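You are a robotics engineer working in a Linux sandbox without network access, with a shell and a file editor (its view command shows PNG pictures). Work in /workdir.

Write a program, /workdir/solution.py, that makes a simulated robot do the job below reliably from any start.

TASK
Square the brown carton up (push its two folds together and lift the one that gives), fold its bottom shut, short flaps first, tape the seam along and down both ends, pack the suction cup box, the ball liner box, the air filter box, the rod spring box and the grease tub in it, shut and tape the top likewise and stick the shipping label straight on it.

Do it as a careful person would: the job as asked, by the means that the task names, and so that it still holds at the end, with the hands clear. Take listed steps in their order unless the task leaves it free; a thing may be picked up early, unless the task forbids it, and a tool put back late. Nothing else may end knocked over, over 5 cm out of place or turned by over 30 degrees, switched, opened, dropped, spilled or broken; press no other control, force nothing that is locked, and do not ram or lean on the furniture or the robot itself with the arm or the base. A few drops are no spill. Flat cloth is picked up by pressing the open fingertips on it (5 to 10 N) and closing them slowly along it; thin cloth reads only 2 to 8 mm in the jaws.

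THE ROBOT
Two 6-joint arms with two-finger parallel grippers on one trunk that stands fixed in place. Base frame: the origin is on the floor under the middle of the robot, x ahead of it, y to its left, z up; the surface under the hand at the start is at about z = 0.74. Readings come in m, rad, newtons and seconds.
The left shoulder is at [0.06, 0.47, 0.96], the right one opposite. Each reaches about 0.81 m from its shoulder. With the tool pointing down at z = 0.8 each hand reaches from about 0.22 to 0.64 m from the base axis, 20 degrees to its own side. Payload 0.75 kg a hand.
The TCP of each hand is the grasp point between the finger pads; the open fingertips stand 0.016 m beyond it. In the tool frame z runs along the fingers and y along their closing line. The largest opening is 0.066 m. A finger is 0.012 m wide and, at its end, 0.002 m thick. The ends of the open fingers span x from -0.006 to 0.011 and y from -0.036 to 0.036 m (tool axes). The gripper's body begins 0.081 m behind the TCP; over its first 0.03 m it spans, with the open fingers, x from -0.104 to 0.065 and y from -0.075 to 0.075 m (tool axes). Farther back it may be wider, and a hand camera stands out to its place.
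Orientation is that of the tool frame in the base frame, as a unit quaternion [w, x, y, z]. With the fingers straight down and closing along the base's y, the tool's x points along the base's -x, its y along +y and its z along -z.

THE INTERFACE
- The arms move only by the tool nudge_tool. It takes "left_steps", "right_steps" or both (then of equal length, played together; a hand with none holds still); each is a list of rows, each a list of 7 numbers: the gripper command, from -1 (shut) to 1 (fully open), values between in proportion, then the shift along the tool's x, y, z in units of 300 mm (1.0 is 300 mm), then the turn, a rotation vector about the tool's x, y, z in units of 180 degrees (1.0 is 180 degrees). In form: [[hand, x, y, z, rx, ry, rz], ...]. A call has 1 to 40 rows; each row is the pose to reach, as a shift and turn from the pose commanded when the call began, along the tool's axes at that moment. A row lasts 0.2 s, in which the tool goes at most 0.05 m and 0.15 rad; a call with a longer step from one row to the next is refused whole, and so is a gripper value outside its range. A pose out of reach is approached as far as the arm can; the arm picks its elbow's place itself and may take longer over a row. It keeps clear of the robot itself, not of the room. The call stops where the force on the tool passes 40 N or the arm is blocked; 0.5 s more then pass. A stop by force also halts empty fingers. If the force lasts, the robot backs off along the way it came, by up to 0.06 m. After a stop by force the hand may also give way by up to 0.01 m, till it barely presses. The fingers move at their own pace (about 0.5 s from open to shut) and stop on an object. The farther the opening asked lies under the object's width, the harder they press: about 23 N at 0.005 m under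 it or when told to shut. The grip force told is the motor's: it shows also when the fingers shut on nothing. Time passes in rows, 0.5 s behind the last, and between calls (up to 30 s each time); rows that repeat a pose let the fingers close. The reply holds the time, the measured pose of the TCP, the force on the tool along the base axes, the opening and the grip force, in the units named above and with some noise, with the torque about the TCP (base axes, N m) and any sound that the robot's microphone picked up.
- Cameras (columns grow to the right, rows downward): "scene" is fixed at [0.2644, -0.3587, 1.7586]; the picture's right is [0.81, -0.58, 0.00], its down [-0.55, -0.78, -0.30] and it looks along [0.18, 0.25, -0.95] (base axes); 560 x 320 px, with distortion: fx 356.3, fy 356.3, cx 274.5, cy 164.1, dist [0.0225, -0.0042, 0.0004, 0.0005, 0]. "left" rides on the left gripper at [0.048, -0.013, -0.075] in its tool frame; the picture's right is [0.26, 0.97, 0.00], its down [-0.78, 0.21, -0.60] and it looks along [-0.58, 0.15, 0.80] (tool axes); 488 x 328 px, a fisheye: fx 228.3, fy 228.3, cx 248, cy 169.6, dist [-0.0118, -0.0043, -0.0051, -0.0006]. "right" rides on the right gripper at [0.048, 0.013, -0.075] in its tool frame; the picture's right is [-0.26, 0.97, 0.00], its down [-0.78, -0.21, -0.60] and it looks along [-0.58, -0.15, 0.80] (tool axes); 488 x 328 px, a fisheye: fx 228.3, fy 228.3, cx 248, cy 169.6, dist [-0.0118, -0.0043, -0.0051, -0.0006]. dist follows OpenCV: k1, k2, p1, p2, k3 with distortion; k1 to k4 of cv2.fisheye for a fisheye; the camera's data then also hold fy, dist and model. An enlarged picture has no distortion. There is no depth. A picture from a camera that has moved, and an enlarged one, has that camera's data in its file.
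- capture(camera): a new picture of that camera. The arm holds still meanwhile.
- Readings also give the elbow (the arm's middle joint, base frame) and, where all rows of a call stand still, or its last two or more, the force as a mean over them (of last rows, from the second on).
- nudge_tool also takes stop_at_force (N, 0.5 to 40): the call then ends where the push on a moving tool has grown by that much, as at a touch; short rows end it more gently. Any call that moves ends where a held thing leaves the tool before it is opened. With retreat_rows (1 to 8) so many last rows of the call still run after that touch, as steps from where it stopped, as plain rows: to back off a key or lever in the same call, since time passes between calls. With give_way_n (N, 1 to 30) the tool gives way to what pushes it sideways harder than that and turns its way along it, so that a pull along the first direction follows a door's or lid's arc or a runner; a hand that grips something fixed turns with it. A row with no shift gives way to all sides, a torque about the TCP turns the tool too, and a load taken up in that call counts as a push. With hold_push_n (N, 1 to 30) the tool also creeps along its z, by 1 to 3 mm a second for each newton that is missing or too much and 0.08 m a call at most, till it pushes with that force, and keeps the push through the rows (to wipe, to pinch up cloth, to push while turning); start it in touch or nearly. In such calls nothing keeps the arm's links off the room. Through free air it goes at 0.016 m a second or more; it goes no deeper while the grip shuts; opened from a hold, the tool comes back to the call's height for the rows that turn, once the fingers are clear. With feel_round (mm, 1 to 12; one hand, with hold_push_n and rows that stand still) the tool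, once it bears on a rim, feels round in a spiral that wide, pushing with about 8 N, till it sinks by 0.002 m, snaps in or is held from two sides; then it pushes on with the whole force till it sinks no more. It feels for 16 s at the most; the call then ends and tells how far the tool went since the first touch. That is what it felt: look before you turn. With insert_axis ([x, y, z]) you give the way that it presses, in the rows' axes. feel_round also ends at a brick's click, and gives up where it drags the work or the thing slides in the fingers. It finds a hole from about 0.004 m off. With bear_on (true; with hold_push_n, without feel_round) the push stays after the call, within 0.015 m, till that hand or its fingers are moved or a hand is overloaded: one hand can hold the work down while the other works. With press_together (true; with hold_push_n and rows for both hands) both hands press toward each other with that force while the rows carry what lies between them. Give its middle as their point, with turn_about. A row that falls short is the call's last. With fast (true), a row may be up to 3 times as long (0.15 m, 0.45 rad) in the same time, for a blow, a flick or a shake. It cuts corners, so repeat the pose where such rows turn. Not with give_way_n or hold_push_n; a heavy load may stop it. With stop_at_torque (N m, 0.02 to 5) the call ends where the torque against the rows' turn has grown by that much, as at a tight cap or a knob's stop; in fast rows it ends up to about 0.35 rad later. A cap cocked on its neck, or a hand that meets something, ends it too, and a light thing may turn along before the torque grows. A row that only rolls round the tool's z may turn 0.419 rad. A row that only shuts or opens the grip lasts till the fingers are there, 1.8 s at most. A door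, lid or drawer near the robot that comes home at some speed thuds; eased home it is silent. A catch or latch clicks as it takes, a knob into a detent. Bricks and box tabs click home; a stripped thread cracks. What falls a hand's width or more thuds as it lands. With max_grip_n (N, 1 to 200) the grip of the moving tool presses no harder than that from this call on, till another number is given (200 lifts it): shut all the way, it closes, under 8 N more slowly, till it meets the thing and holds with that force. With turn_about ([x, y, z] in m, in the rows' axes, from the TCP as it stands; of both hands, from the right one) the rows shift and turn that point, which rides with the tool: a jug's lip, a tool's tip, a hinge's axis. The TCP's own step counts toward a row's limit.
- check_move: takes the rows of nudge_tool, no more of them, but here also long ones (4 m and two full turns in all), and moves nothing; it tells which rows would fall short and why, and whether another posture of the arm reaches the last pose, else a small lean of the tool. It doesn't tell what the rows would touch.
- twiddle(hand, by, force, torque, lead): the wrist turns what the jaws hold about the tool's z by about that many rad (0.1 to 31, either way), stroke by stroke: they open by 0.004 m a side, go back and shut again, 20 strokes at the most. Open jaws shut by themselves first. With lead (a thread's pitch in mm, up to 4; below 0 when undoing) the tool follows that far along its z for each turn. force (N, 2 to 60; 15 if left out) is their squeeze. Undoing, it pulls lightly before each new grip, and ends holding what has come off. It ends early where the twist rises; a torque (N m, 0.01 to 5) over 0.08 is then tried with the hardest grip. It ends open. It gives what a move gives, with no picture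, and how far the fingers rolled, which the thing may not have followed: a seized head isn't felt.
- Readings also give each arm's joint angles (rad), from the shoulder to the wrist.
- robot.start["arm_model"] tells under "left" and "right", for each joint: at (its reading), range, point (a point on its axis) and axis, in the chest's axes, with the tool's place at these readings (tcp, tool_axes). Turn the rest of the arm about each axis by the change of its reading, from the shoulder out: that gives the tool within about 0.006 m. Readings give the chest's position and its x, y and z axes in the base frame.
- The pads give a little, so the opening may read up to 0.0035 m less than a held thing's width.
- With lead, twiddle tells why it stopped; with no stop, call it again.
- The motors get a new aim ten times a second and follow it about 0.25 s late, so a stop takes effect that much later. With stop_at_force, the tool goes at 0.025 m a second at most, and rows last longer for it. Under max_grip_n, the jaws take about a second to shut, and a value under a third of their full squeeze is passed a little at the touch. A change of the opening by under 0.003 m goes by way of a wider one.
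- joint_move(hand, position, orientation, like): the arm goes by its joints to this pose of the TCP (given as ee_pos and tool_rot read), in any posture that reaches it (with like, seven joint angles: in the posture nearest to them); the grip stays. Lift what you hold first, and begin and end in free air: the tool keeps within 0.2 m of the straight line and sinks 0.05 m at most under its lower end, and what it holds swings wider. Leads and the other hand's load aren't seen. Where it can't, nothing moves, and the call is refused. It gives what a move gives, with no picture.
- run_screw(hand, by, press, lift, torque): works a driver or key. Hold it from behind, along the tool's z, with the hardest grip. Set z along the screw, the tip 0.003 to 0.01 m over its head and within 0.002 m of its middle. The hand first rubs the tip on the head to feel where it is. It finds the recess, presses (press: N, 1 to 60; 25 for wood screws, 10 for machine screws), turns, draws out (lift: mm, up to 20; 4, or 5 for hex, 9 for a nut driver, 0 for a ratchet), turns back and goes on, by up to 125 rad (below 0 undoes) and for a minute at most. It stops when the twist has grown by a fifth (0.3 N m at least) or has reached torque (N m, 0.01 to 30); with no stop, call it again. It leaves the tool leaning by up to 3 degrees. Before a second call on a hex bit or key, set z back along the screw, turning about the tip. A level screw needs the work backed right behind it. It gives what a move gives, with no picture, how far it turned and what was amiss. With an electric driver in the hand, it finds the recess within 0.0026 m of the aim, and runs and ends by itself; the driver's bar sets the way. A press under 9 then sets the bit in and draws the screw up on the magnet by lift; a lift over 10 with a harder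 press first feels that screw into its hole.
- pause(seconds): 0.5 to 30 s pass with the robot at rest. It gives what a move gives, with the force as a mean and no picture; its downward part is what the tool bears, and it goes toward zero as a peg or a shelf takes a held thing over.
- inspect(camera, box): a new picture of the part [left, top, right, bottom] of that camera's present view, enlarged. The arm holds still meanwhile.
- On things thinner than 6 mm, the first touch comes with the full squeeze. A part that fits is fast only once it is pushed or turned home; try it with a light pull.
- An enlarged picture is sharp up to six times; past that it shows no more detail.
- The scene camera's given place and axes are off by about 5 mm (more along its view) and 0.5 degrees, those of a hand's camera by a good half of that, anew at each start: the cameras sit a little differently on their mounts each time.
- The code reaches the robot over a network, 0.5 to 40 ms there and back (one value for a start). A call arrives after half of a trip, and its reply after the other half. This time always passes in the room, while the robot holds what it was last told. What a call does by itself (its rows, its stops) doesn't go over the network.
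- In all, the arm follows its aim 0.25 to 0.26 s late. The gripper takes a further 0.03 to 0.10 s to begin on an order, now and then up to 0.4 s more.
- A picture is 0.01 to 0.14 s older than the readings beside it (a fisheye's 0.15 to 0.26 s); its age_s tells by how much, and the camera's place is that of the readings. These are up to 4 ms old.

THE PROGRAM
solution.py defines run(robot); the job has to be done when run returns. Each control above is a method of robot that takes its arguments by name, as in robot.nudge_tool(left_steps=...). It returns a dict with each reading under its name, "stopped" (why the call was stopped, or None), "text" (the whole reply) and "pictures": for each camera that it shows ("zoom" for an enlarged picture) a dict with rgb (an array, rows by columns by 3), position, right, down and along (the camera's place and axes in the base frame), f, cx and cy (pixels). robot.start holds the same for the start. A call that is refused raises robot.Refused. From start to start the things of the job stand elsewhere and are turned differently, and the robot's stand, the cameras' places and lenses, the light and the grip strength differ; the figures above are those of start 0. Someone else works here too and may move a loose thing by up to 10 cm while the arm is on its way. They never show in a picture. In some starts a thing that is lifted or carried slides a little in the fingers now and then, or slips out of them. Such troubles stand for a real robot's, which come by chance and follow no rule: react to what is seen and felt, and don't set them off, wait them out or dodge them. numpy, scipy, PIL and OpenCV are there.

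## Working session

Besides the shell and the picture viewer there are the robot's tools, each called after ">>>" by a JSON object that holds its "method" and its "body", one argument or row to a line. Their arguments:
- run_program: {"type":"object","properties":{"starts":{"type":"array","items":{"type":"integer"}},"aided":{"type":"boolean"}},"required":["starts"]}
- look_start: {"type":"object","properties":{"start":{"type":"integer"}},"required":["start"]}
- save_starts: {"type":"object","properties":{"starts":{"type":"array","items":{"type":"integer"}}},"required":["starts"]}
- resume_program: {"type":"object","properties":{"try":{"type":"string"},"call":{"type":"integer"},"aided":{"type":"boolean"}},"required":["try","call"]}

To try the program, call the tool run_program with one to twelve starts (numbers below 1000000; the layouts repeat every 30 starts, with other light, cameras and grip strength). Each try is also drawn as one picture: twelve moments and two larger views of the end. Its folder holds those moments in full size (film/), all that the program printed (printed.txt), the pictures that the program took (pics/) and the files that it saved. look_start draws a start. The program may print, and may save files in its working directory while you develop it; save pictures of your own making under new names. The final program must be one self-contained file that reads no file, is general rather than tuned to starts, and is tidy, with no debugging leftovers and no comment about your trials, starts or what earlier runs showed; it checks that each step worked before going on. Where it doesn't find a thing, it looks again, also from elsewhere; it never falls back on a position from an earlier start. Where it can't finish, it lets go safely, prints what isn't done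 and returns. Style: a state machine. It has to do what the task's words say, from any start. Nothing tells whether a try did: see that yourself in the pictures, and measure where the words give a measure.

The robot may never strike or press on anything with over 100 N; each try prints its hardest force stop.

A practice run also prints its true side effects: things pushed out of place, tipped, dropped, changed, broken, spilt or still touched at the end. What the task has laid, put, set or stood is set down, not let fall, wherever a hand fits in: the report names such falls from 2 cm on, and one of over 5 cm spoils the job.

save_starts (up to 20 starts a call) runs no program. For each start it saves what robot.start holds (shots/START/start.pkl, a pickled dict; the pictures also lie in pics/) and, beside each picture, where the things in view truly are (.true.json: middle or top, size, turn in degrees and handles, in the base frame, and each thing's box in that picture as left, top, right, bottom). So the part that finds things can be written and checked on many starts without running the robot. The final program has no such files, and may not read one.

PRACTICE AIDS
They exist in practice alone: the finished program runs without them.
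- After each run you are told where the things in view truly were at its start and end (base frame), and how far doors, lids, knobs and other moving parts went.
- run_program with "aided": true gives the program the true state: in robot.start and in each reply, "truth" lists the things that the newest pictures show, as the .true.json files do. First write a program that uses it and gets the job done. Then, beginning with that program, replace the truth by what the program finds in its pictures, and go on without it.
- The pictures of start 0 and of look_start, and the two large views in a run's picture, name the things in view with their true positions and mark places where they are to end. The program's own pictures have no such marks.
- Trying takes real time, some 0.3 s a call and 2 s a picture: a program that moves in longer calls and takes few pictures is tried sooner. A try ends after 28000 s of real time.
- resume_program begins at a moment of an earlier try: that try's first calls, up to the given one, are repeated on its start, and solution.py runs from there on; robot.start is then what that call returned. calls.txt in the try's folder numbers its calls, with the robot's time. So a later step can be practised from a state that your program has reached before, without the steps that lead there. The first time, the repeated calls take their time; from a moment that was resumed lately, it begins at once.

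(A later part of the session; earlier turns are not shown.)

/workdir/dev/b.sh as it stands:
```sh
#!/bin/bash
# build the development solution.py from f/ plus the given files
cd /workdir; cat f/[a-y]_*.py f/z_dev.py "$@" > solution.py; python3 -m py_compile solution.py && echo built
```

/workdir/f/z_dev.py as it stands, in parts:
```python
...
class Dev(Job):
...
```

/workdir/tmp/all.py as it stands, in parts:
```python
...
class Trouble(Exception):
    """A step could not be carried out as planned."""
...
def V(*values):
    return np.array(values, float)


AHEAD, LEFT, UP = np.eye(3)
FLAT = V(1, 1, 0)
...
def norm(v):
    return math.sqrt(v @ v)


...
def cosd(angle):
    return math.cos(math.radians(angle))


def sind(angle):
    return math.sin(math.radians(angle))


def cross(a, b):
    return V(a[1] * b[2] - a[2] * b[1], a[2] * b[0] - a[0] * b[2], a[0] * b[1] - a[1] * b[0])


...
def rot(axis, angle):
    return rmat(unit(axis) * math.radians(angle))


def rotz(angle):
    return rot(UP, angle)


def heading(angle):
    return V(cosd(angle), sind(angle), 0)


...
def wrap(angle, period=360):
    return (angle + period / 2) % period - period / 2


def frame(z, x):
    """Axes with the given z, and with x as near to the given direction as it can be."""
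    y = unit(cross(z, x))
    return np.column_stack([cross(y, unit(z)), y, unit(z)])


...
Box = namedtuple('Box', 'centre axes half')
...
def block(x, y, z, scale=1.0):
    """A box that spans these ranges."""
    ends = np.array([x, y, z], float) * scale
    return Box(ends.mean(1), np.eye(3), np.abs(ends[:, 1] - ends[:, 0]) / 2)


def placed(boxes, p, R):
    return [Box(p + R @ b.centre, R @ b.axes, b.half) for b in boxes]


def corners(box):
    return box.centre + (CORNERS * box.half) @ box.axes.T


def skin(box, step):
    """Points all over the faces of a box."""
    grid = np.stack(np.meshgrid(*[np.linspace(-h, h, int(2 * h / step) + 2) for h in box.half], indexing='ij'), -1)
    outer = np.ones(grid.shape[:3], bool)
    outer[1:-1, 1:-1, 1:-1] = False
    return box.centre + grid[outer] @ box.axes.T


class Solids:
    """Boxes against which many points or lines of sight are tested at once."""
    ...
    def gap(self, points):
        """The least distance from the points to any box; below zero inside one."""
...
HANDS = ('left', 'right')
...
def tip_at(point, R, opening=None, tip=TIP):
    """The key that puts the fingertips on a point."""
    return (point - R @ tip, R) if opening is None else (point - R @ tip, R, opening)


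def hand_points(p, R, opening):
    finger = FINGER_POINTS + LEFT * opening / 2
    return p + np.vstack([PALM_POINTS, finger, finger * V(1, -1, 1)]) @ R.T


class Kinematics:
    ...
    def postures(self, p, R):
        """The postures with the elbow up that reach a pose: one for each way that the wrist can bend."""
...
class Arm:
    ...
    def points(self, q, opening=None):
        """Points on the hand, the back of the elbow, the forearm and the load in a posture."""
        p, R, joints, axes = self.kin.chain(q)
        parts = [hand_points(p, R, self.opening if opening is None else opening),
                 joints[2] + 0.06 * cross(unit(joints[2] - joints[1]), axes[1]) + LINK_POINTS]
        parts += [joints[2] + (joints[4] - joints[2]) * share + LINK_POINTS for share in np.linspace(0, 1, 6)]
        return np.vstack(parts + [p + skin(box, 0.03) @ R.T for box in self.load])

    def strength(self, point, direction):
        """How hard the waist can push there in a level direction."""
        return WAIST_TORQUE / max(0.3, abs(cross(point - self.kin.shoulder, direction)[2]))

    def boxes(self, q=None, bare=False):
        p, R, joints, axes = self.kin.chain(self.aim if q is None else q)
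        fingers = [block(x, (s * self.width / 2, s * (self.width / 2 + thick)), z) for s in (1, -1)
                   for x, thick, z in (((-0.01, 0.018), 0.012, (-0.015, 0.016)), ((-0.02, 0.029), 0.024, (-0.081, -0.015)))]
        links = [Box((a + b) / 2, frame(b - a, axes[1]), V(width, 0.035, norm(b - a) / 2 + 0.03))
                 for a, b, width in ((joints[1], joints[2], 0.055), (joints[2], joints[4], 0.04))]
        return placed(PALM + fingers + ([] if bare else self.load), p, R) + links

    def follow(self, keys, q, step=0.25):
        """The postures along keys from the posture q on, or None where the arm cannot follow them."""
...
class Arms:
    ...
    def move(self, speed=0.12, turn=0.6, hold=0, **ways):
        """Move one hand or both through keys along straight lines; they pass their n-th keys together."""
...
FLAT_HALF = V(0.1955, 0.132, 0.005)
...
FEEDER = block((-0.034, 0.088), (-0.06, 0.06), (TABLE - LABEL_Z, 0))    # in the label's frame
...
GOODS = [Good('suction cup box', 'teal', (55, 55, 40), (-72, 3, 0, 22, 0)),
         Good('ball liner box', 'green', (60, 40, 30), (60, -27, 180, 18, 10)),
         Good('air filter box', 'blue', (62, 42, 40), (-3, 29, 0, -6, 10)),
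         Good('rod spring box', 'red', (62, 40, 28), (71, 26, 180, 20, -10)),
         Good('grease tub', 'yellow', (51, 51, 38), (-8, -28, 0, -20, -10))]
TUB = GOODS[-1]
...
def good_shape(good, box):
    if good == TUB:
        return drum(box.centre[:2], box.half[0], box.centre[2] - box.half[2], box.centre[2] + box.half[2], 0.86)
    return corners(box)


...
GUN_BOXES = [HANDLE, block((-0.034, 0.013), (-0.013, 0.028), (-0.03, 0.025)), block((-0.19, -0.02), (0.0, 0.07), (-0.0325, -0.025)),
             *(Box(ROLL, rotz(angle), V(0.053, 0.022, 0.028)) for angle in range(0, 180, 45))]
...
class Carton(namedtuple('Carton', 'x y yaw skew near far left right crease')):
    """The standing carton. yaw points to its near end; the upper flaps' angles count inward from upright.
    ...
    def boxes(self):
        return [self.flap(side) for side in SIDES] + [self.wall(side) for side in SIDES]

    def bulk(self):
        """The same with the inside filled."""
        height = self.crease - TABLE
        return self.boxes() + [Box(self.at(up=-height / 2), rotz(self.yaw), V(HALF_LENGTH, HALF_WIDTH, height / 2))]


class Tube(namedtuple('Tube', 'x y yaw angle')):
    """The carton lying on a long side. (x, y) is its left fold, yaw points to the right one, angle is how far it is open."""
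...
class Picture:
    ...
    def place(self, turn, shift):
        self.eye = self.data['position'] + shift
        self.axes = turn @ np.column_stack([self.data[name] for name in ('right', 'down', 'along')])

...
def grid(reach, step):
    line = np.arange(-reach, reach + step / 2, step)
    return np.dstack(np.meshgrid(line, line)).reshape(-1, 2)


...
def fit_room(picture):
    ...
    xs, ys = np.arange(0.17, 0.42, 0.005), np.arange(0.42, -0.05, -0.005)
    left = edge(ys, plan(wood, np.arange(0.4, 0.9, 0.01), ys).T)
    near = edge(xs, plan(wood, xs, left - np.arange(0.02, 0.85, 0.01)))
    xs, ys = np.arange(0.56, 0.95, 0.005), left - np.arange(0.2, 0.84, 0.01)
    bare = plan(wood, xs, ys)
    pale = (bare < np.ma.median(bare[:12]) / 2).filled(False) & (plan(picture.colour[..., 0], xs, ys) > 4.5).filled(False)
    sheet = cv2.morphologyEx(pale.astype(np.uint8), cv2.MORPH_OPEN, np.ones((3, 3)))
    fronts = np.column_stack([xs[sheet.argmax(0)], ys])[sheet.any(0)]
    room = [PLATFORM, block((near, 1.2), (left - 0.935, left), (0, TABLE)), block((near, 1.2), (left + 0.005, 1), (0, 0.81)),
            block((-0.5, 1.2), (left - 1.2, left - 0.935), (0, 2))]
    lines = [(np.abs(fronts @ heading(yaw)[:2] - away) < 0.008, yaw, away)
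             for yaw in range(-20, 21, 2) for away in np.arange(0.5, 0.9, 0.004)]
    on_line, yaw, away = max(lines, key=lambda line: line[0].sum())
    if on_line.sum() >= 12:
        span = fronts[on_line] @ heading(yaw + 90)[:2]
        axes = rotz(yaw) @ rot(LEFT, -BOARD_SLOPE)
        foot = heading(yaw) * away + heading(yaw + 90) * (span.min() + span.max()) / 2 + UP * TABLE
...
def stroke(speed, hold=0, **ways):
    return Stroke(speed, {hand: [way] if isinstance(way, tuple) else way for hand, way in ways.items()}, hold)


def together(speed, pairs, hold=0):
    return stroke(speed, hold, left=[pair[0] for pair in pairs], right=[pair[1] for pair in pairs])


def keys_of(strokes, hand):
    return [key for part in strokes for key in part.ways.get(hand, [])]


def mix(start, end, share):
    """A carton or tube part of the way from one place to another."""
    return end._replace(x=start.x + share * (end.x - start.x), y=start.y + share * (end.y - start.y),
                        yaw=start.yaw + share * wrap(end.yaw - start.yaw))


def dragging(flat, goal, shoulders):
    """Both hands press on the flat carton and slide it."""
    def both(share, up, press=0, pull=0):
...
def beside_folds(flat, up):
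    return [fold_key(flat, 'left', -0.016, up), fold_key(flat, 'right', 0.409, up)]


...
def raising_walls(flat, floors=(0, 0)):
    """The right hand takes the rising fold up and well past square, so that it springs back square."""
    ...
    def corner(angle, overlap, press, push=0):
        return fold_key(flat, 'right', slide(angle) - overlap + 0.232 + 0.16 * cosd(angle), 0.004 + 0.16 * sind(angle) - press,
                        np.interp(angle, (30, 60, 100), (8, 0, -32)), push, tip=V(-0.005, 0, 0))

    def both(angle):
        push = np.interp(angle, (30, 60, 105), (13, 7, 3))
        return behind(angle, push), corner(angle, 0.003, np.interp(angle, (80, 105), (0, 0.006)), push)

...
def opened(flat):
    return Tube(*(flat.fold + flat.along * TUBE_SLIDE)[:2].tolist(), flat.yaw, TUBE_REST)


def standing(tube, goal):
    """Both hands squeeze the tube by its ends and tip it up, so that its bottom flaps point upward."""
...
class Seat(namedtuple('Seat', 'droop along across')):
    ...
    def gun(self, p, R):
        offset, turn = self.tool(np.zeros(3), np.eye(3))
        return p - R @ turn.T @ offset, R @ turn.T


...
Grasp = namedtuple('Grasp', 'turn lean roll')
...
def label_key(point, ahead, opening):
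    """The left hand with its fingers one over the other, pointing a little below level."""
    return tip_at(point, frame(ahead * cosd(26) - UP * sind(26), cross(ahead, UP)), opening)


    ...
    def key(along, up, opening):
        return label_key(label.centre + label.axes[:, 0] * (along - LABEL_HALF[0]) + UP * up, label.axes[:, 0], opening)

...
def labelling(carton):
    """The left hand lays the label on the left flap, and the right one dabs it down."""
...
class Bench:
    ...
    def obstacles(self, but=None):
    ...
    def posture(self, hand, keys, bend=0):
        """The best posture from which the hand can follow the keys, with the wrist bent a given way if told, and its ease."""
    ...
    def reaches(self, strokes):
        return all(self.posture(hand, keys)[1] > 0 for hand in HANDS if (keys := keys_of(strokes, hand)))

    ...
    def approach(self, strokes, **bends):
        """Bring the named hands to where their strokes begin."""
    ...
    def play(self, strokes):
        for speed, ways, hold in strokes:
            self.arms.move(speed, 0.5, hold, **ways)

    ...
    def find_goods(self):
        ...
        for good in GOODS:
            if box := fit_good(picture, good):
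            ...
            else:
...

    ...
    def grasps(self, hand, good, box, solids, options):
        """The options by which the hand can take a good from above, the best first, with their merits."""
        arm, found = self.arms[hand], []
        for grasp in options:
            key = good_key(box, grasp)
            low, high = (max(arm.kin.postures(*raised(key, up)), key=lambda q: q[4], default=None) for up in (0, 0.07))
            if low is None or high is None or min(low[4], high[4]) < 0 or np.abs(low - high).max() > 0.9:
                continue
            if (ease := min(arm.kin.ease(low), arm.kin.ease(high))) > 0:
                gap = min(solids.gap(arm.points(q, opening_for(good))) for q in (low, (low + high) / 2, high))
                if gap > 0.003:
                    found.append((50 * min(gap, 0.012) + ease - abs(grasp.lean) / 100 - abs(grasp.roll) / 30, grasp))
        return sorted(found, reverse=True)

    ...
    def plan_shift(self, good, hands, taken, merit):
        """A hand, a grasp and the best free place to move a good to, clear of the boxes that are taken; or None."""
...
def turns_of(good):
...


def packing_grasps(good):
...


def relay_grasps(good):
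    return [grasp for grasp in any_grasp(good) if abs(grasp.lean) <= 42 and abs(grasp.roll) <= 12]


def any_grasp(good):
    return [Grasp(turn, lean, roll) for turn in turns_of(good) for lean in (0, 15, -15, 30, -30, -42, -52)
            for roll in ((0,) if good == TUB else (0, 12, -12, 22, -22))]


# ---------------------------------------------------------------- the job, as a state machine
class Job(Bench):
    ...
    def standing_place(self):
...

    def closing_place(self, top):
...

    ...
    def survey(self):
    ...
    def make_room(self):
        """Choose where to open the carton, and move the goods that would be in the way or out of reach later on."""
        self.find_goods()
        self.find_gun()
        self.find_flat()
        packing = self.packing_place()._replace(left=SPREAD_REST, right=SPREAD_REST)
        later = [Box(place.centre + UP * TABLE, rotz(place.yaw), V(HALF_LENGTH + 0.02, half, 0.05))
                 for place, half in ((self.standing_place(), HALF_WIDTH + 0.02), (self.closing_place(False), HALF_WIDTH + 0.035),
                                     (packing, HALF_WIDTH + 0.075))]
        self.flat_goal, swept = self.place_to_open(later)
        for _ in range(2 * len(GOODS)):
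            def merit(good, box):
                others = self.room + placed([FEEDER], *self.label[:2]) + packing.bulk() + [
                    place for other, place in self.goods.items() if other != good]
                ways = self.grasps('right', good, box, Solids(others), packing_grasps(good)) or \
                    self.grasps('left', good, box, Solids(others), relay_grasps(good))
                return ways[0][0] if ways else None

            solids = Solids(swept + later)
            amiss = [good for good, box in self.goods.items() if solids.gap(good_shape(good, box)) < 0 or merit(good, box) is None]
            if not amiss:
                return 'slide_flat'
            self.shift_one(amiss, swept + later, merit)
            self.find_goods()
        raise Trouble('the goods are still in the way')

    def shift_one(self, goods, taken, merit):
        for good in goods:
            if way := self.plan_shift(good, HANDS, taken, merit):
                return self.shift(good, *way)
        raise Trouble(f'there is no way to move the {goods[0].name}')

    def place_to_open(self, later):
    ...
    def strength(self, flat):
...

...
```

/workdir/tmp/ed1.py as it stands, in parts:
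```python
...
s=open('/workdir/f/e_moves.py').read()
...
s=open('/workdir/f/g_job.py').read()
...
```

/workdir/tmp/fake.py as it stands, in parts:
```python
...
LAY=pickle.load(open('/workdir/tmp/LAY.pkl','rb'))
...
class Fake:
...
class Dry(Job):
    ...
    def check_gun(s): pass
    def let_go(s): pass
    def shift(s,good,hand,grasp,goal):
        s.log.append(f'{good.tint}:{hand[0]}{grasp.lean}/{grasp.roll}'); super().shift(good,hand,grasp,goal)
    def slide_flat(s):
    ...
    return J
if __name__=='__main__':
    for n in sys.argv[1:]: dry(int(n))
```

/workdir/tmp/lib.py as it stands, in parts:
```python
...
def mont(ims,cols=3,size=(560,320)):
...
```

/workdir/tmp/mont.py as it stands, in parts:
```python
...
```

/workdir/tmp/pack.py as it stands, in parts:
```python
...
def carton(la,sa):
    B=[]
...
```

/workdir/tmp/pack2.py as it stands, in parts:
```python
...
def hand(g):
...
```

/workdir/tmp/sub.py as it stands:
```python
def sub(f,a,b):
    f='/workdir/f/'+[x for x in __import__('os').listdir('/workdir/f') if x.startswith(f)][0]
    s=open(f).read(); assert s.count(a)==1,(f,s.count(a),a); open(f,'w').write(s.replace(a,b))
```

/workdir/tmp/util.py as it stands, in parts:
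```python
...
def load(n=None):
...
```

```bash
cd /workdir/tmp; cat > room.py <<'EOF'
"""room.py N.. : dry make_room with a plan picture"""
from fake import *
def plot(J,boxes=(),title=''):
    im=np.full((420,560,3),255,np.uint8); f=lambda p:(int((0.35-p[1])*500),int((0.95-p[0])*500))
    def box(b,c,t=1):
        h=cv2.convexHull(np.array([f(p) for p in corners(b)],np.int32)); cv2.polylines(im,[h],True,c,t) if t>0 else cv2.fillConvexPoly(im,h,c)
    for b in J.room[1:]: box(b,(120,120,120))
    for b in boxes: box(b,(255,0,255))
    for b in (J.tube.boxes() if J.tube else [])+(J.carton.boxes() if J.carton else []): box(b,(0,80,160))
    for b in placed(GUN_BOXES,*J.gun)+placed([FEEDER],*J.label[:2]): box(b,(0,0,0))
    for g,b in J.goods.items(): box(b,dict(teal=(160,160,0),green=(0,160,0),blue=(200,0,0),red=(0,0,220),yellow=(0,200,220))[g.tint],-1)
    cv2.putText(im,title,(5,15),0,0.5,(0,0,0)); return im
def setup(n,cls=Dry):
    L=LAY[n]; room=[Box(*b) for b in (LAY[4] if n in (12,14) else L)['room']]; left={7:0.28}.get(n,L['left'])
    if n==7: room[:4]=[Box(*b) for b in LAY[6]['room'][:4]]
    lib.fit_room=lambda p:(L['near'],left,room)
    F=Fake(n); J=cls(F); J.L=L; J.log=[]; J.cpu={}; F.job=J; J.state='x'; J.survey(); J.extra=[]
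    return J
class Quick(Dry):
    def look(s,*a,**k): return s.view
    def go(s,*a): pass
    def shift(s,good,hand,grasp,goal): s.log.append(f'{good.tint}:{hand[0]}{grasp.lean}/{grasp.roll}'); s.goods[good]=goal
    def place_to_open(s,later):
        r=super().place_to_open(later); s.shown_boxes=later+r[1]; return r
if __name__=='__main__':
    ims=[]
    for n in map(int,sys.argv[1:]):
        J=setup(n,Quick); J.shown_boxes=[]; t=time.time(); first=dict(J.goods)
        try: res=J.make_room()
        except Trouble as e: res=str(e)
        print(n,res,J.log,J.flat_goal and (np.round((J.flat_goal.middle-J.tube.middle)[:2]*100).astype(int),round(J.flat_goal.yaw-J.tube.yaw)),round(time.time()-t),flush=True)
        im=plot(J,J.shown_boxes,f'{n} {res}'); ims.append(im)
    mont(ims,3,(560,420))
EOF
time python3 room.py 2 8 13 22 16 24
```

```text
2 there is no way to move the rod spring box ['teal:l0/0'] (array([-3,  0]), 0) 7
8 there is no way to move the rod spring box [] (array([-4,  0]), -15) 1
13 there is no way to move the rod spring box [] (array([-3,  3]), -5) 1
22 there is no way to move the rod spring box ['teal:l0/0'] (array([0, 6]), 0) 5
16 there is no place to open the carton [] None 4
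24 there is no place to open the carton [] None 4
real	0m20.916s
user	0m19.742s
sys	0m0.075s
```

View /workdir/tmp/a.png

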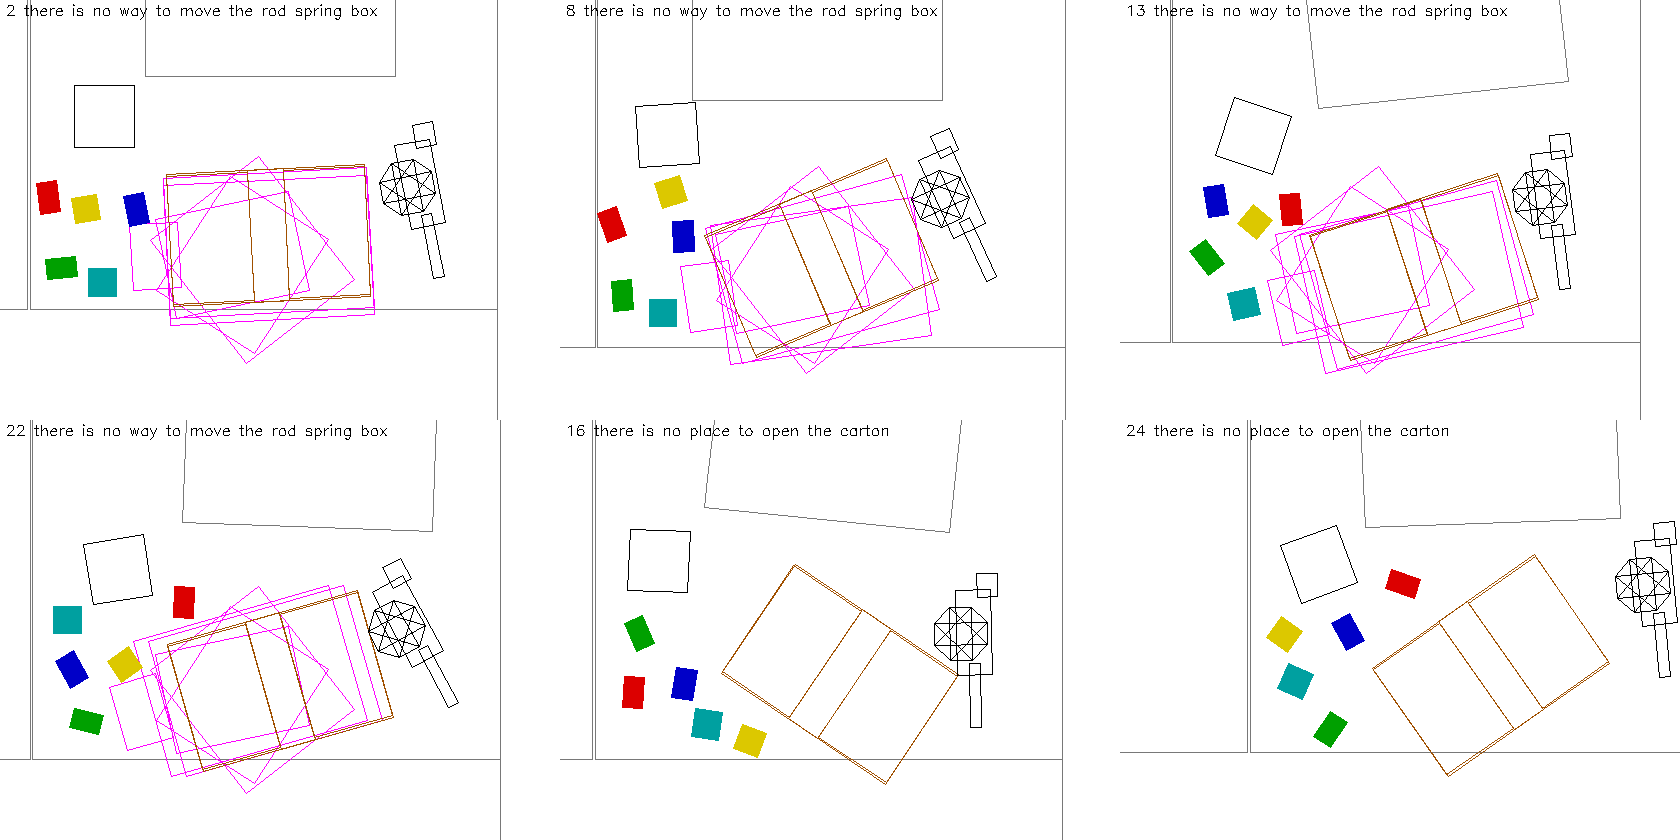

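```bash
cd /workdir; python3 tmp/mont.py tmp/a.png 3 1.0 shots/2/pics/*scene.png shots/8/pics/*scene.png shots/24/pics/*scene.png shots/16/pics/*scene.png shots/21/pics/*scene.png shots/13/pics/*scene.png
```

```text
(no output)
```

View /workdir/tmp/a.png

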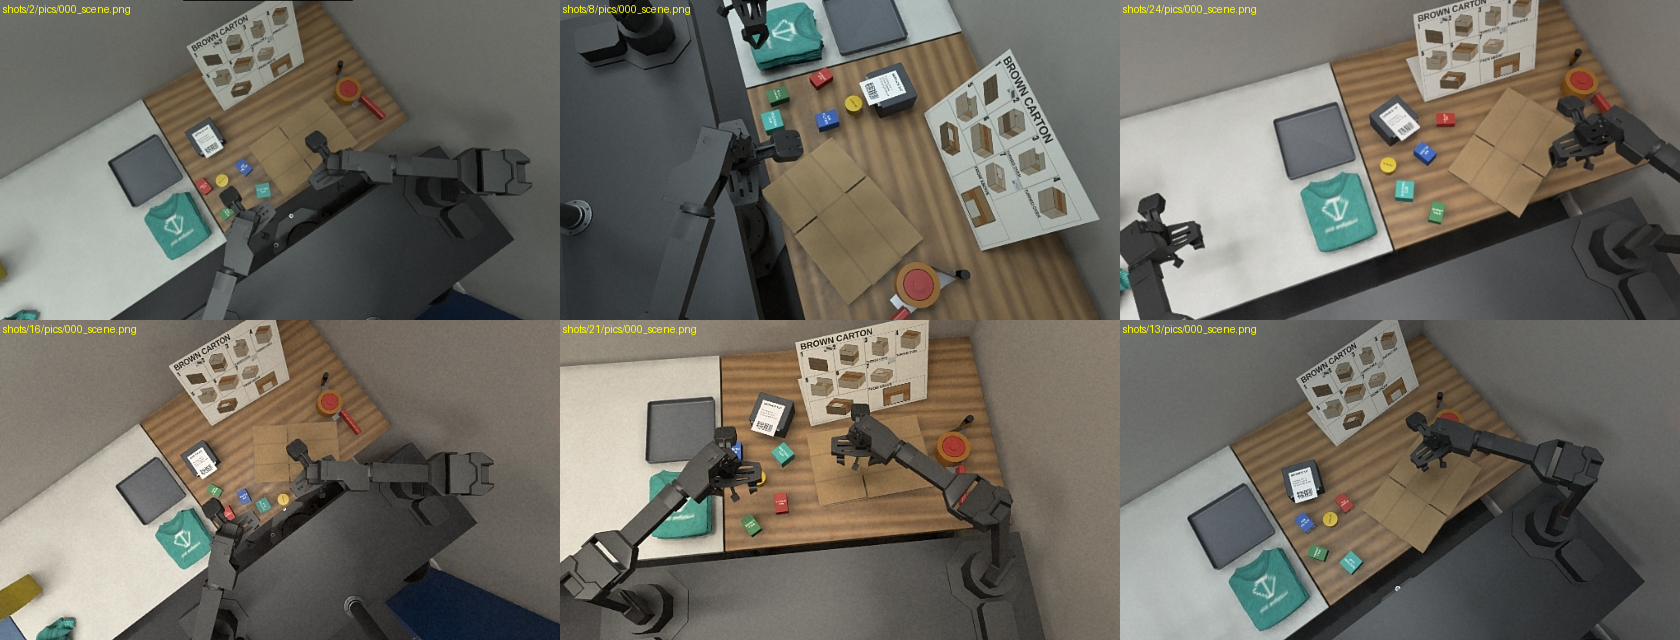

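```bash
cd /workdir/tmp; cat > p3.py <<'EOF'
from sub import sub
sub('d_',"block((near, 1.2), (left + 0.005, 1), (0, 0.81))","block((near, 1.2), (left + 0.028, 1), (0, 0.81))")
sub('g_',"""        for _ in range(2 * len(GOODS)):
            def merit(good, box):
                others = self.room + placed([FEEDER], *self.label[:2]) + packing.bulk() + [
                    place for other, place in self.goods.items() if other != good]
                ways = self.grasps('right', good, box, Solids(others), packing_grasps(good)) or \\
                    self.grasps('left', good, box, Solids(others), relay_grasps(good))
                return ways[0][0] if ways else None

            solids = Solids(swept + later)
            amiss = [good for good, box in self.goods.items() if solids.gap(good_shape(good, box)) < 0 or merit(good, box) is None]
            if not amiss:
                return 'slide_flat'
            self.shift_one(amiss, swept + later, merit)
            self.find_goods()
        raise Trouble('the goods are still in the way')

    def shift_one(self, goods, taken, merit):
        for good in goods:
            if way := self.plan_shift(good, HANDS, taken, merit):
                return self.shift(good, *way)
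        raise Trouble(f'there is no way to move the {goods[0].name}')
""","""        taken = swept + later

        def merit(good, box):
            \"\"\"How well a good could be taken from a place when its turn comes, or None.\"\"\"
            solids = Solids(self.room + placed([FEEDER], *self.label[:2]) + packing.bulk() + [
                self.goods[other] for other in GOODS[GOODS.index(good) + 1:]])
            ways = self.grasps('right', good, box, solids, packing_grasps(good)) or \\
                self.grasps('left', good, box, solids, relay_grasps(good))
            return ways[0][0] if ways else None

        for _ in range(2 * len(GOODS)):
            blocking = [good for good in GOODS if Solids(taken).gap(good_shape(good, self.goods[good])) < 0]
            amiss = blocking + [good for good in GOODS if good not in blocking and merit(good, self.goods[good]) is None]
            if not amiss or not self.shift_one(amiss, taken, merit):
                break
            self.find_goods()
        if blocking:
            raise Trouble(f'there is no way to move the {blocking[0].name}')
        return 'slide_flat'

    def shift_one(self, goods, taken, merit):
        \"\"\"Move one of these goods, or else a neighbour that hems one in; whether there was a way.\"\"\"
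        around = [self.goods[good]._replace(half=V(0.07, 0.07, 0.05)) for good in goods]
        neighbours = [good for good, box in self.goods.items() if good not in goods and Solids(around).gap(corners(box)) < 0]
        for good in goods + neighbours:
            if way := self.plan_shift(good, HANDS, taken + around * (good in neighbours), merit):
                self.shift(good, *way)
                return True
        return False
""")
sub('f_',"""found.append((50 * min(gap, 0.012) + ease - abs(grasp.lean) / 100 - abs(grasp.roll) / 30, grasp))""",
"""askew = abs(grasp.roll) + abs(wrap(grasp.turn, 90)) * (good != TUB)
                    found.append((50 * min(gap, 0.012) + ease - abs(grasp.lean) / 100 - askew / 30, grasp))""")
sub('f_',"""def relay_grasps(good):
    return [grasp for grasp in any_grasp(good) if abs(grasp.lean) <= 42 and abs(grasp.roll) <= 12]


def any_grasp(good):
    return [Grasp(turn, lean, roll) for turn in turns_of(good) for lean in (0, 15, -15, 30, -30, -42, -52)
            for roll in ((0,) if good == TUB else (0, 12, -12, 22, -22))]""",
"""def relay_grasps(good):
    return [Grasp(turn, lean, roll) for turn in turns_of(good) for lean in (0, 15, -15, 30, -30, -42)
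            for roll in ((0,) if good == TUB else (0, 12, -12))]


def any_grasp(good):
    askew = ((0, 0), (0, 12), (0, -12), (0, 22), (0, -22), (20, 14), (20, -14), (-20, 14), (-20, -14))
    return [Grasp(turn + twist, lean, roll) for turn in turns_of(good) for lean in (0, 15, -15, 30, -30, -42, -52)
            for twist, roll in (askew[:1] if good == TUB else askew)]""")
EOF
python3 p3.py
python3 - <<'EOF'
import pickle,numpy as np
L=pickle.load(open('LAY.pkl','rb'))
for n in range(30):
    c,a,h=L[n]['room'][2]; lo=c[1]-h[1]+0.023; hi=c[1]+h[1]
    c=c.copy(); h=h.copy(); c[1]=(lo+hi)/2; h[1]=(hi-lo)/2; L[n]['room'][2]=(c,a,h)
pickle.dump(L,open('LAY.pkl','wb'))
EOF
time python3 room.py 2 8 13 22 10
cat > t5.py <<'EOF'
from room import *
from collections import Counter
for n in (16,24):
    J=setup(n,Quick); flat=J.tube; gun=Solids(placed(GUN_BOXES,*J.gun)); C=Counter()
    fixed = Solids(J.room[2:] + placed([FEEDER], *J.label[:2]) + placed(GUN_BOXES, *J.gun))
    rim=lambda tube: skin(Box(tube.middle,rotz(tube.yaw),FLAT_HALF*FLAT),0.04)+UP*0.004
    room=min(0.006,fixed.gap(rim(flat))); print(n,flat,room)
    for (dx,dy),turn in itertools.product(grid(0.24,0.03),range(-45,46,9)):
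        yaw=flat.yaw+turn
        goal = Tube(*(flat.middle + V(dx, dy, 0) - heading(yaw) * norm((flat.middle - flat.fold) * FLAT))[:2].tolist(), yaw, flat.angle)
        if not(-105 < yaw < -60 and min(goal.x, (goal.fold + goal.along * 0.4)[0]) > J.near + 0.07): C['range']+=1; continue
        if J.strength(goal)<19.7: C['strength']+=1; continue
        if gun.gap(hand_points(*beside_folds(goal, 0)[1][:3]))<0.012: C['gun']+=1; continue
        if min(fixed.gap(rim(mix(flat, goal, share))) for share in (0.5, 1)) < room - 1e-6: C['fixed']+=1; continue
        w=[J.reaches(x) for x in ([together(0, [beside_folds(goal, 0)])] + raising_walls(goal), standing(opened(goal), J.standing_place()),dragging(flat, goal, J.arms.shoulders))]
        C[tuple(w)]+=1
        if w[0] and w[1] and C[tuple(w)]<6: print(round(dx,2),round(dy,2),turn,w)
    print(C)
EOF
time python3 t5.py
```

```text
2 slide_flat ['teal:l0/0'] (array([-3,  0]), 0) 6
8 slide_flat [] (array([-4,  0]), -15) 1
13 slide_flat ['red:r30/-14'] (array([-3,  3]), -5) 1
22 slide_flat ['teal:l0/0', 'red:r30/-14'] (array([0, 6]), 0) 6
10 slide_flat [] (array([-3, -2]), -5) 0
16 Tube(x=np.float64(0.5534526640193189), y=np.float64(-0.04458080345352125), yaw=-124.0, angle=2) 0.0013338391322431954
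-0.09 0.0 36 [True, True, False]
-0.09 0.03 36 [True, True, False]
-0.06 0.03 27 [True, True, False]
-0.09 0.06 36 [True, True, False]
-0.06 0.06 27 [True, True, False]
Counter({'range': 2601, 'strength': 327, 'fixed': 98, 'gun': 77, (True, True, False): 38, (False, True, False): 38})
24 Tube(x=np.float64(0.34404018715810775), y=np.float64(-0.22875784720453538), yaw=-55.0, angle=2) 0.006
-0.09 0.15 -36 [True, True, False]
-0.06 0.15 -27 [True, True, False]
-0.03 0.15 -27 [True, True, False]
-0.09 0.18 -36 [True, True, False]
-0.06 0.18 -36 [True, True, False]
Counter({'range': 2278, 'strength': 553, 'gun': 112, (False, False, False): 108, 'fixed': 87, (True, True, False): 29, (False, True, False): 9, (True, False, False): 3})
real	0m14.181s
user	0m13.126s
sys	0m0.078s

real	0m3.331s
user	0m3.148s
sys	0m0.066s
```

```bash
cd /workdir/tmp; cat > p4.py <<'EOF'
from sub import sub
sub('e_','''            start, end, now = (place.fold + place.along * along for place in (flat, goal, tube))
''','''            aside = 0.085 * (norm((shoulder - flat.fold - flat.along * along) * FLAT) > 0.68) * np.sign(cross(flat.along, shoulder - flat.fold)[2])
            start, end, now = (place.fold + rotz(place.yaw) @ V(along, aside, 0) for place in (flat, goal, tube))
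''')
sub('e_','''def label_key(point, ahead, opening):
    """The left hand with its fingers one over the other, pointing a little below level."""
    return tip_at(point, frame(ahead * cosd(26) - UP * sind(26), cross(ahead, UP)), opening)


def peeling(label):''','''def label_key(point, ahead, swing, opening):
    """The left hand with its fingers one over the other, pointing a little below level and swung about their closing line."""
    return tip_at(point, frame(ahead * cosd(26) - UP * sind(26), cross(ahead, UP)) @ rot(LEFT, swing), opening)


def peeling(label, swing):''')
sub('e_',"label.axes[:, 0], opening)\n\n    return [stroke(0.12","label.axes[:, 0], swing, opening)\n\n    return [stroke(0.12")
sub('e_',"def labelling(carton):","def labelling(carton, swing):")
sub('e_',"-carton.along, opening)\n\n    def dab","-carton.along, swing, opening)\n\n    def dab")
sub('f_','''    def go(self, hand, posture):''','''    def room_for(self, hand, strokes, bend, obstacles):
        """How freely a hand can do its part of the strokes; below zero where it cannot."""
        arm, keys = self.arms[hand], keys_of(strokes, hand)
        q, ease = self.posture(hand, keys, bend)
        if q is None:
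            return -1
        return min(ease / 10, *(Solids(obstacles).gap(arm.points(q, 0.03)) for q in arm.follow(keys, q)))

    def go(self, hand, posture):''')
sub('g_','''        strokes = peeling(self.label)
''','''
        def room(swing):
            works = peeling(self.label, swing), sum(labelling(self.carton, swing), [])
            return min(0.012, *(self.room_for('left', work, -1, self.room) for work in works))

        self.swing = max((0, 10, -10, 20, -20, 30, -30), key=room)
        strokes = peeling(self.label, self.swing)
''')
sub('g_',"labelling(self.carton)","labelling(self.carton, self.swing)")
sub('g_',"self.turned, self.seat, self.gun_place = False, None, None","self.turned, self.seat, self.gun_place, self.swing = False, None, None, 0")
EOF
python3 p4.py; cat > t6.py <<'EOF'
from room import *
for n in (1,11,23,29,28,12,17,2,21):
    J=setup(n,Quick); c=J.closing_place(True)._replace(crease=Carton.ON_BOTTOM)
    print(n,LAY[n]['label'].round(2) if hasattr(LAY[n]['label'],'round') else np.round(LAY[n]['label'],2),' '.join(f"{s}:{1000*J.room_for('left',peeling(J.label,s),-1,J.room):.0f}/{1000*J.room_for('left',sum(labelling(c,s),[]),-1,J.room):.0f}" for s in (-30,-20,-10,0,10,20,30)))
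EOF
python3 t6.py; python3 room.py 16
```

```text
1 [ 0.64  0.09 25.  ] -30:-1000/12 -20:-1000/25 -10:-1000/35 0:-1000/28 10:4/5 20:16/-1000 30:23/-1000
11 [ 0.67  0.12 20.  ] -30:-1000/12 -20:-1000/25 -10:-1000/35 0:-1000/28 10:13/5 20:21/-1000 30:26/-1000
23 [ 0.62  0.06 24.  ] -30:-1000/12 -20:-1000/25 -10:-1000/35 0:-1000/28 10:-1000/5 20:12/-1000 30:20/-1000
29 [ 0.67  0.11 25.  ] -30:-1000/12 -20:-1000/25 -10:-1000/35 0:-1000/28 10:4/5 20:15/-1000 30:22/-1000
28 [  0.66   0.15 -36.  ] -30:21/12 -20:11/25 -10:10/35 0:7/28 10:-6/5 20:-13/-1000 30:-18/-1000
12 [ 0.63  0.12 26.  ] -30:-1000/12 -20:-1000/25 -10:-1000/35 0:2/28 10:16/5 20:25/-1000 30:30/-1000
17 [  0.69   0.14 -22.  ] -30:18/12 -20:26/25 -10:31/34 0:11/28 10:9/5 20:14/-1000 30:3/-1000
2 [0.69 0.14 0.  ] -30:-1000/12 -20:3/25 -10:16/34 0:24/28 10:30/5 20:22/-1000 30:12/-1000
21 [  0.63   0.12 -23.  ] -30:26/12 -20:34/25 -10:40/34 0:21/28 10:12/5 20:23/-1000 30:12/-1000
16 slide_flat ['teal:l0/0', 'yellow:r0/0'] (array([-6,  2]), 25) 6
```

```bash
cd /workdir/tmp; cat > t6.py <<'EOF'
from room import *
J=setup(1,Quick)
for yaw in (125,135,144,152):
  c=J.closing_place(True)._replace(crease=Carton.ON_BOTTOM,yaw=yaw)
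  print(yaw,' '.join(f"{s}:{1000*J.room_for('left',sum(labelling(c,s),[]),-1,J.room):.0f}/{1000*J.room_for('left',sum(labelling(c,s),[]),1,J.room):.0f}" for s in (-30,-20,-10,0,10,15,20,25,30,40)))
for n in (1,11,23,29,28,12):
    J=setup(n,Quick)
    print(n,' '.join(f"{s}:{1000*J.room_for('left',peeling(J.label,s),-1,J.room):.0f}/{1000*J.room_for('left',peeling(J.label,s),1,J.room):.0f}" for s in (-30,-20,-10,0,10,15,20,30)))
J=setup(23,Quick); a=J.arms.left
for k in keys_of(peeling(J.label,0),'left'): print([q.round(2) for q in a.kin.postures(*k[:2])])
c=J.closing_place(True)._replace(crease=Carton.ON_BOTTOM)
for k in keys_of(sum(labelling(c,20),[]),'left'): print([q.round(2) for q in a.kin.postures(*k[:2])])
EOF
python3 t6.py
```

```text
125 -30:29/-1000 -20:33/-1000 -10:10/-1000 0:-1000/-11 10:-1000/9 15:-1000/20 20:-1000/32 25:-1000/33 30:-1000/29 40:-1000/18
135 -30:22/-1000 -20:32/-1000 -10:32/-1000 0:8/-1000 10:-1000/-11 15:-1000/-1 20:-1000/11 25:-1000/23 30:-1000/34 40:-1000/30
144 -30:12/-1000 -20:25/-1000 -10:35/-1000 0:28/-1000 10:5/-1000 15:-1000/-1000 20:-1000/-1000 25:-1000/2 30:-1000/14 40:-1000/37
152 -30:-1000/-1000 -20:17/-1000 -10:29/-1000 0:37/-1000 10:22/-1000 15:11/-1000 20:-1/-1 25:-10/-1000 30:-2/-1000 40:-1000/21
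1 -30:-1000/-1000 -20:-1000/-1000 -10:-1000/-1000 0:-1000/-1000 10:4/4 15:11/11 20:16/16 30:23/23
11 -30:-1000/-1000 -20:-1000/-1000 -10:-1000/-1000 0:-1000/-1000 10:13/13 15:18/18 20:21/21 30:26/26
23 -30:-1000/-1000 -20:-1000/-1000 -10:-1000/-1000 0:-1000/-1000 10:-1000/-1000 15:7/7 20:12/12 30:20/20
29 -30:-1000/-1000 -20:-1000/-1000 -10:-1000/-1000 0:-1000/-1000 10:4/4 15:10/10 20:15/15 30:22/22
28 -30:21/21 -20:11/11 -10:10/-1000 0:7/7 10:-6/-6 15:-11/-11 20:-13/-13 30:-18/-18
12 -30:-1000/-1000 -20:-1000/-1000 -10:-1000/-1000 0:2/2 10:16/15 15:21/21 20:25/25 30:30/30
[]
[]
[]
[]
[]
[]
[]
[array([0.96, 0.57, 1.43, 1.7 , 0.05, 0.01])]
[array([ 0.96,  0.64,  1.47,  2.75,  0.13, -1.03]), array([ 0.96,  0.64,  1.47, -0.4 , -0.13,  2.11])]
[array([ 0.96,  0.67,  1.49,  2.85,  0.17, -1.14]), array([ 0.96,  0.67,  1.49, -0.29, -0.17,  2.  ])]
[array([ 0.97,  0.69,  1.55,  2.97,  0.24, -1.26]), array([ 0.97,  0.69,  1.55, -0.17, -0.24,  1.88])]
[array([ 0.97,  0.72,  1.58, -0.12, -0.3 ,  1.84])]
[array([ 0.97,  0.71,  1.58, -0.12, -0.3 ,  1.84])]
[array([ 1.  ,  0.61,  1.75, -0.03, -0.36,  1.76])]
[array([ 1.06,  0.23,  1.92, -2.87,  0.16, -1.66]), array([ 1.06,  0.23,  1.92,  0.27, -0.16,  1.48])]
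```

```bash
cd /workdir/tmp; cat > p5.py <<'EOF'
from sub import sub
sub('f_',"def room_for(self, hand, strokes, bend, obstacles):","def room_for(self, hand, strokes, obstacles):")
sub('f_',"q, ease = self.posture(hand, keys, bend)\n        if q is None:\n            return -1","q, ease = self.posture(hand, keys)\n        if q is None:\n            return -1")
sub('g_','''            works = peeling(self.label, swing), sum(labelling(self.carton, swing), [])
            return min(0.012, *(self.room_for('left', work, -1, self.room) for work in works))

        self.swing = max((0, 10, -10, 20, -20, 30, -30), key=room)
''','''            return min(0.008, self.room_for('left', peeling(self.label, swing), self.obstacles()),
                       self.room_for('left', sum(labelling(self.carton, swing), []), self.room))

        self.swing = max((0, 10, -10, 20, -20, 30, -30, 40), key=room)
''')
sub('g_',"self.approach(strokes, left=-1)\n        self.play(strokes[:1])","self.approach(strokes, left=0)\n        self.play(strokes[:1])")
sub('g_',"self.approach(laying + dabbing, left=-1)","self.approach(laying + dabbing, left=0)")
EOF
python3 p5.py; cat > t6.py <<'EOF'
from room import *
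for n in (1,11,23,29,28,12,14,17,2):
    J=setup(n,Quick); J.tube=None; J.goods={}; J.carton=c=J.closing_place(True)._replace(crease=Carton.ON_BOTTOM,near=90,far=90,left=90,right=90)
    print(n,' '.join(f"{s}:{1000*J.room_for('left',peeling(J.label,s),J.obstacles()):.0f}/{1000*J.room_for('left',sum(labelling(c,s),[]),J.room):.0f}" for s in (-30,-20,-10,0,10,20,30,40)))
EOF
python3 t6.py; (timeout 200 python3 fake.py 19 23 > o1.txt &  timeout 200 python3 fake.py 21 28 > o2.txt; wait); cat o1.txt o2.txt
```

```text
1 -30:-1000/12 -20:-1000/25 -10:-1000/35 0:-1000/28 10:-16/5 20:-5/-1000 30:4/14 40:13/37
11 -30:-1000/12 -20:-1000/25 -10:-1000/35 0:-1000/28 10:13/5 20:13/-1000 30:13/14 40:13/36
23 -30:-1000/12 -20:-1000/25 -10:-1000/35 0:-1000/28 10:-1000/5 20:-9/-1000 30:-8/14 40:-8/37
29 -30:-1000/12 -20:-1000/25 -10:-1000/35 0:-1000/28 10:-2/5 20:8/-1000 30:13/14 40:13/36
28 -30:13/12 -20:11/25 -10:10/35 0:7/28 10:-6/5 20:-13/-1000 30:-18/14 40:-25/37
12 -30:-1000/12 -20:-1000/25 -10:-1000/35 0:-8/28 10:4/5 20:11/-1000 30:13/14 40:9/36
14 -30:-1000/12 -20:-1000/25 -10:-2/34 0:5/28 10:14/5 20:13/-1000 30:13/14 40:3/36
17 -30:9/12 -20:13/25 -10:14/34 0:11/28 10:3/5 20:13/-1000 30:3/14 40:-4/36
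2 -30:-1000/12 -20:3/25 -10:8/34 0:14/28 10:14/5 20:13/-1000 30:12/14 40:-2/36
--- 19 The carton is packed, taped and labelled.
   t 1050 slide[-4  0]0 teal:l0/0 green:l0/0 blue:l0/0 red:l30/0 yellow:l0/0 | cpu {'tape': 4, 'pack': 10} 29
    square_up.goods.l=1 fold_longT.room.l=0 tapeT.room.r=-1
--- 23 square_up: the fold did not give
Not done: the job stopped at "square_up" on the carton's bottom.
   t 202 teal:l15/0 red:l0/0 slide[-2  3]-10 | cpu {'make_room': 7} 11
--- 21 square_up: the fold did not give
Not done: the job stopped at "square_up" on the carton's bottom.
   t 206 red:l0/0 slide[-9  6]5 | cpu {'show_fingers': 4, 'make_room': 5} 10
--- 28 square_up: the fold did not give
Not done: the job stopped at "square_up" on the carton's bottom.
   t 168 teal:l0/0 slide[0 4]0 | cpu {'make_room': 7} 10
```

```bash
cd /workdir/tmp; cat > p6.py <<'EOF'
from sub import sub
sub('e_',"Stroke = namedtuple('Stroke', 'speed ways hold')","Stroke = namedtuple('Stroke', 'speed ways hold may_stop', defaults=[False])")
sub('e_','''def keys_of(strokes, hand):''','''def home(part):
    """The same stroke, where meeting a firm stop is as good as getting to its end."""
    return part._replace(may_stop=True)


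def keys_of(strokes, hand):''')
sub('e_',"stroke(0.03, 2, right=[corner(angle, 0.004, 0.007) for angle in (128, 134)]),","home(stroke(0.03, 2, right=[corner(angle, 0.004, 0.007) for angle in (128, 135)])),")
sub('e_',"together(0.05, [both(angle) for angle in np.linspace(start, 145, 11)], 2),","together(0.05, [both(angle) for angle in np.linspace(start, 115, 9)]), home(together(0.05, [both(130), both(145)], 2)),")
sub('e_',"together(0.045, [both(angle) for angle in np.linspace(start, -135, 10)], 2),","together(0.045, [both(angle) for angle in np.linspace(start, -110, 8)]), home(together(0.045, [both(-122), both(-135)], 2)),")
sub('e_',"key(-0.11, 0.03, 0)]),","key(-0.11, 0.04, 0)]),")
sub('f_','''        for speed, ways, hold in strokes:
            self.arms.move(speed, 0.5, hold, **ways)
''','''        for part in strokes:
            try:
                self.arms.move(part.speed, 0.5, part.hold, **part.ways)
            except Trouble:
                if not part.may_stop:
                    raise
''')
EOF
python3 p6.py; sed -i 's/^    def let_go(s): pass/    def let_go(s): pass\n    def square_up(s):\n        try: return super().square_up()\n        except Trouble as e:\n            if "give" not in str(e): raise\n            s.play(raising_walls(s.tube)); s.tube=opened(s.tube); return "stand_up"/' fake.py; cd ..; cat > dev/x2.py <<'EOF'
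Dev.TRIES = 2
LIMIT = 2100
EOF
dev/b.sh dev/x2.py
```

```text
built
```

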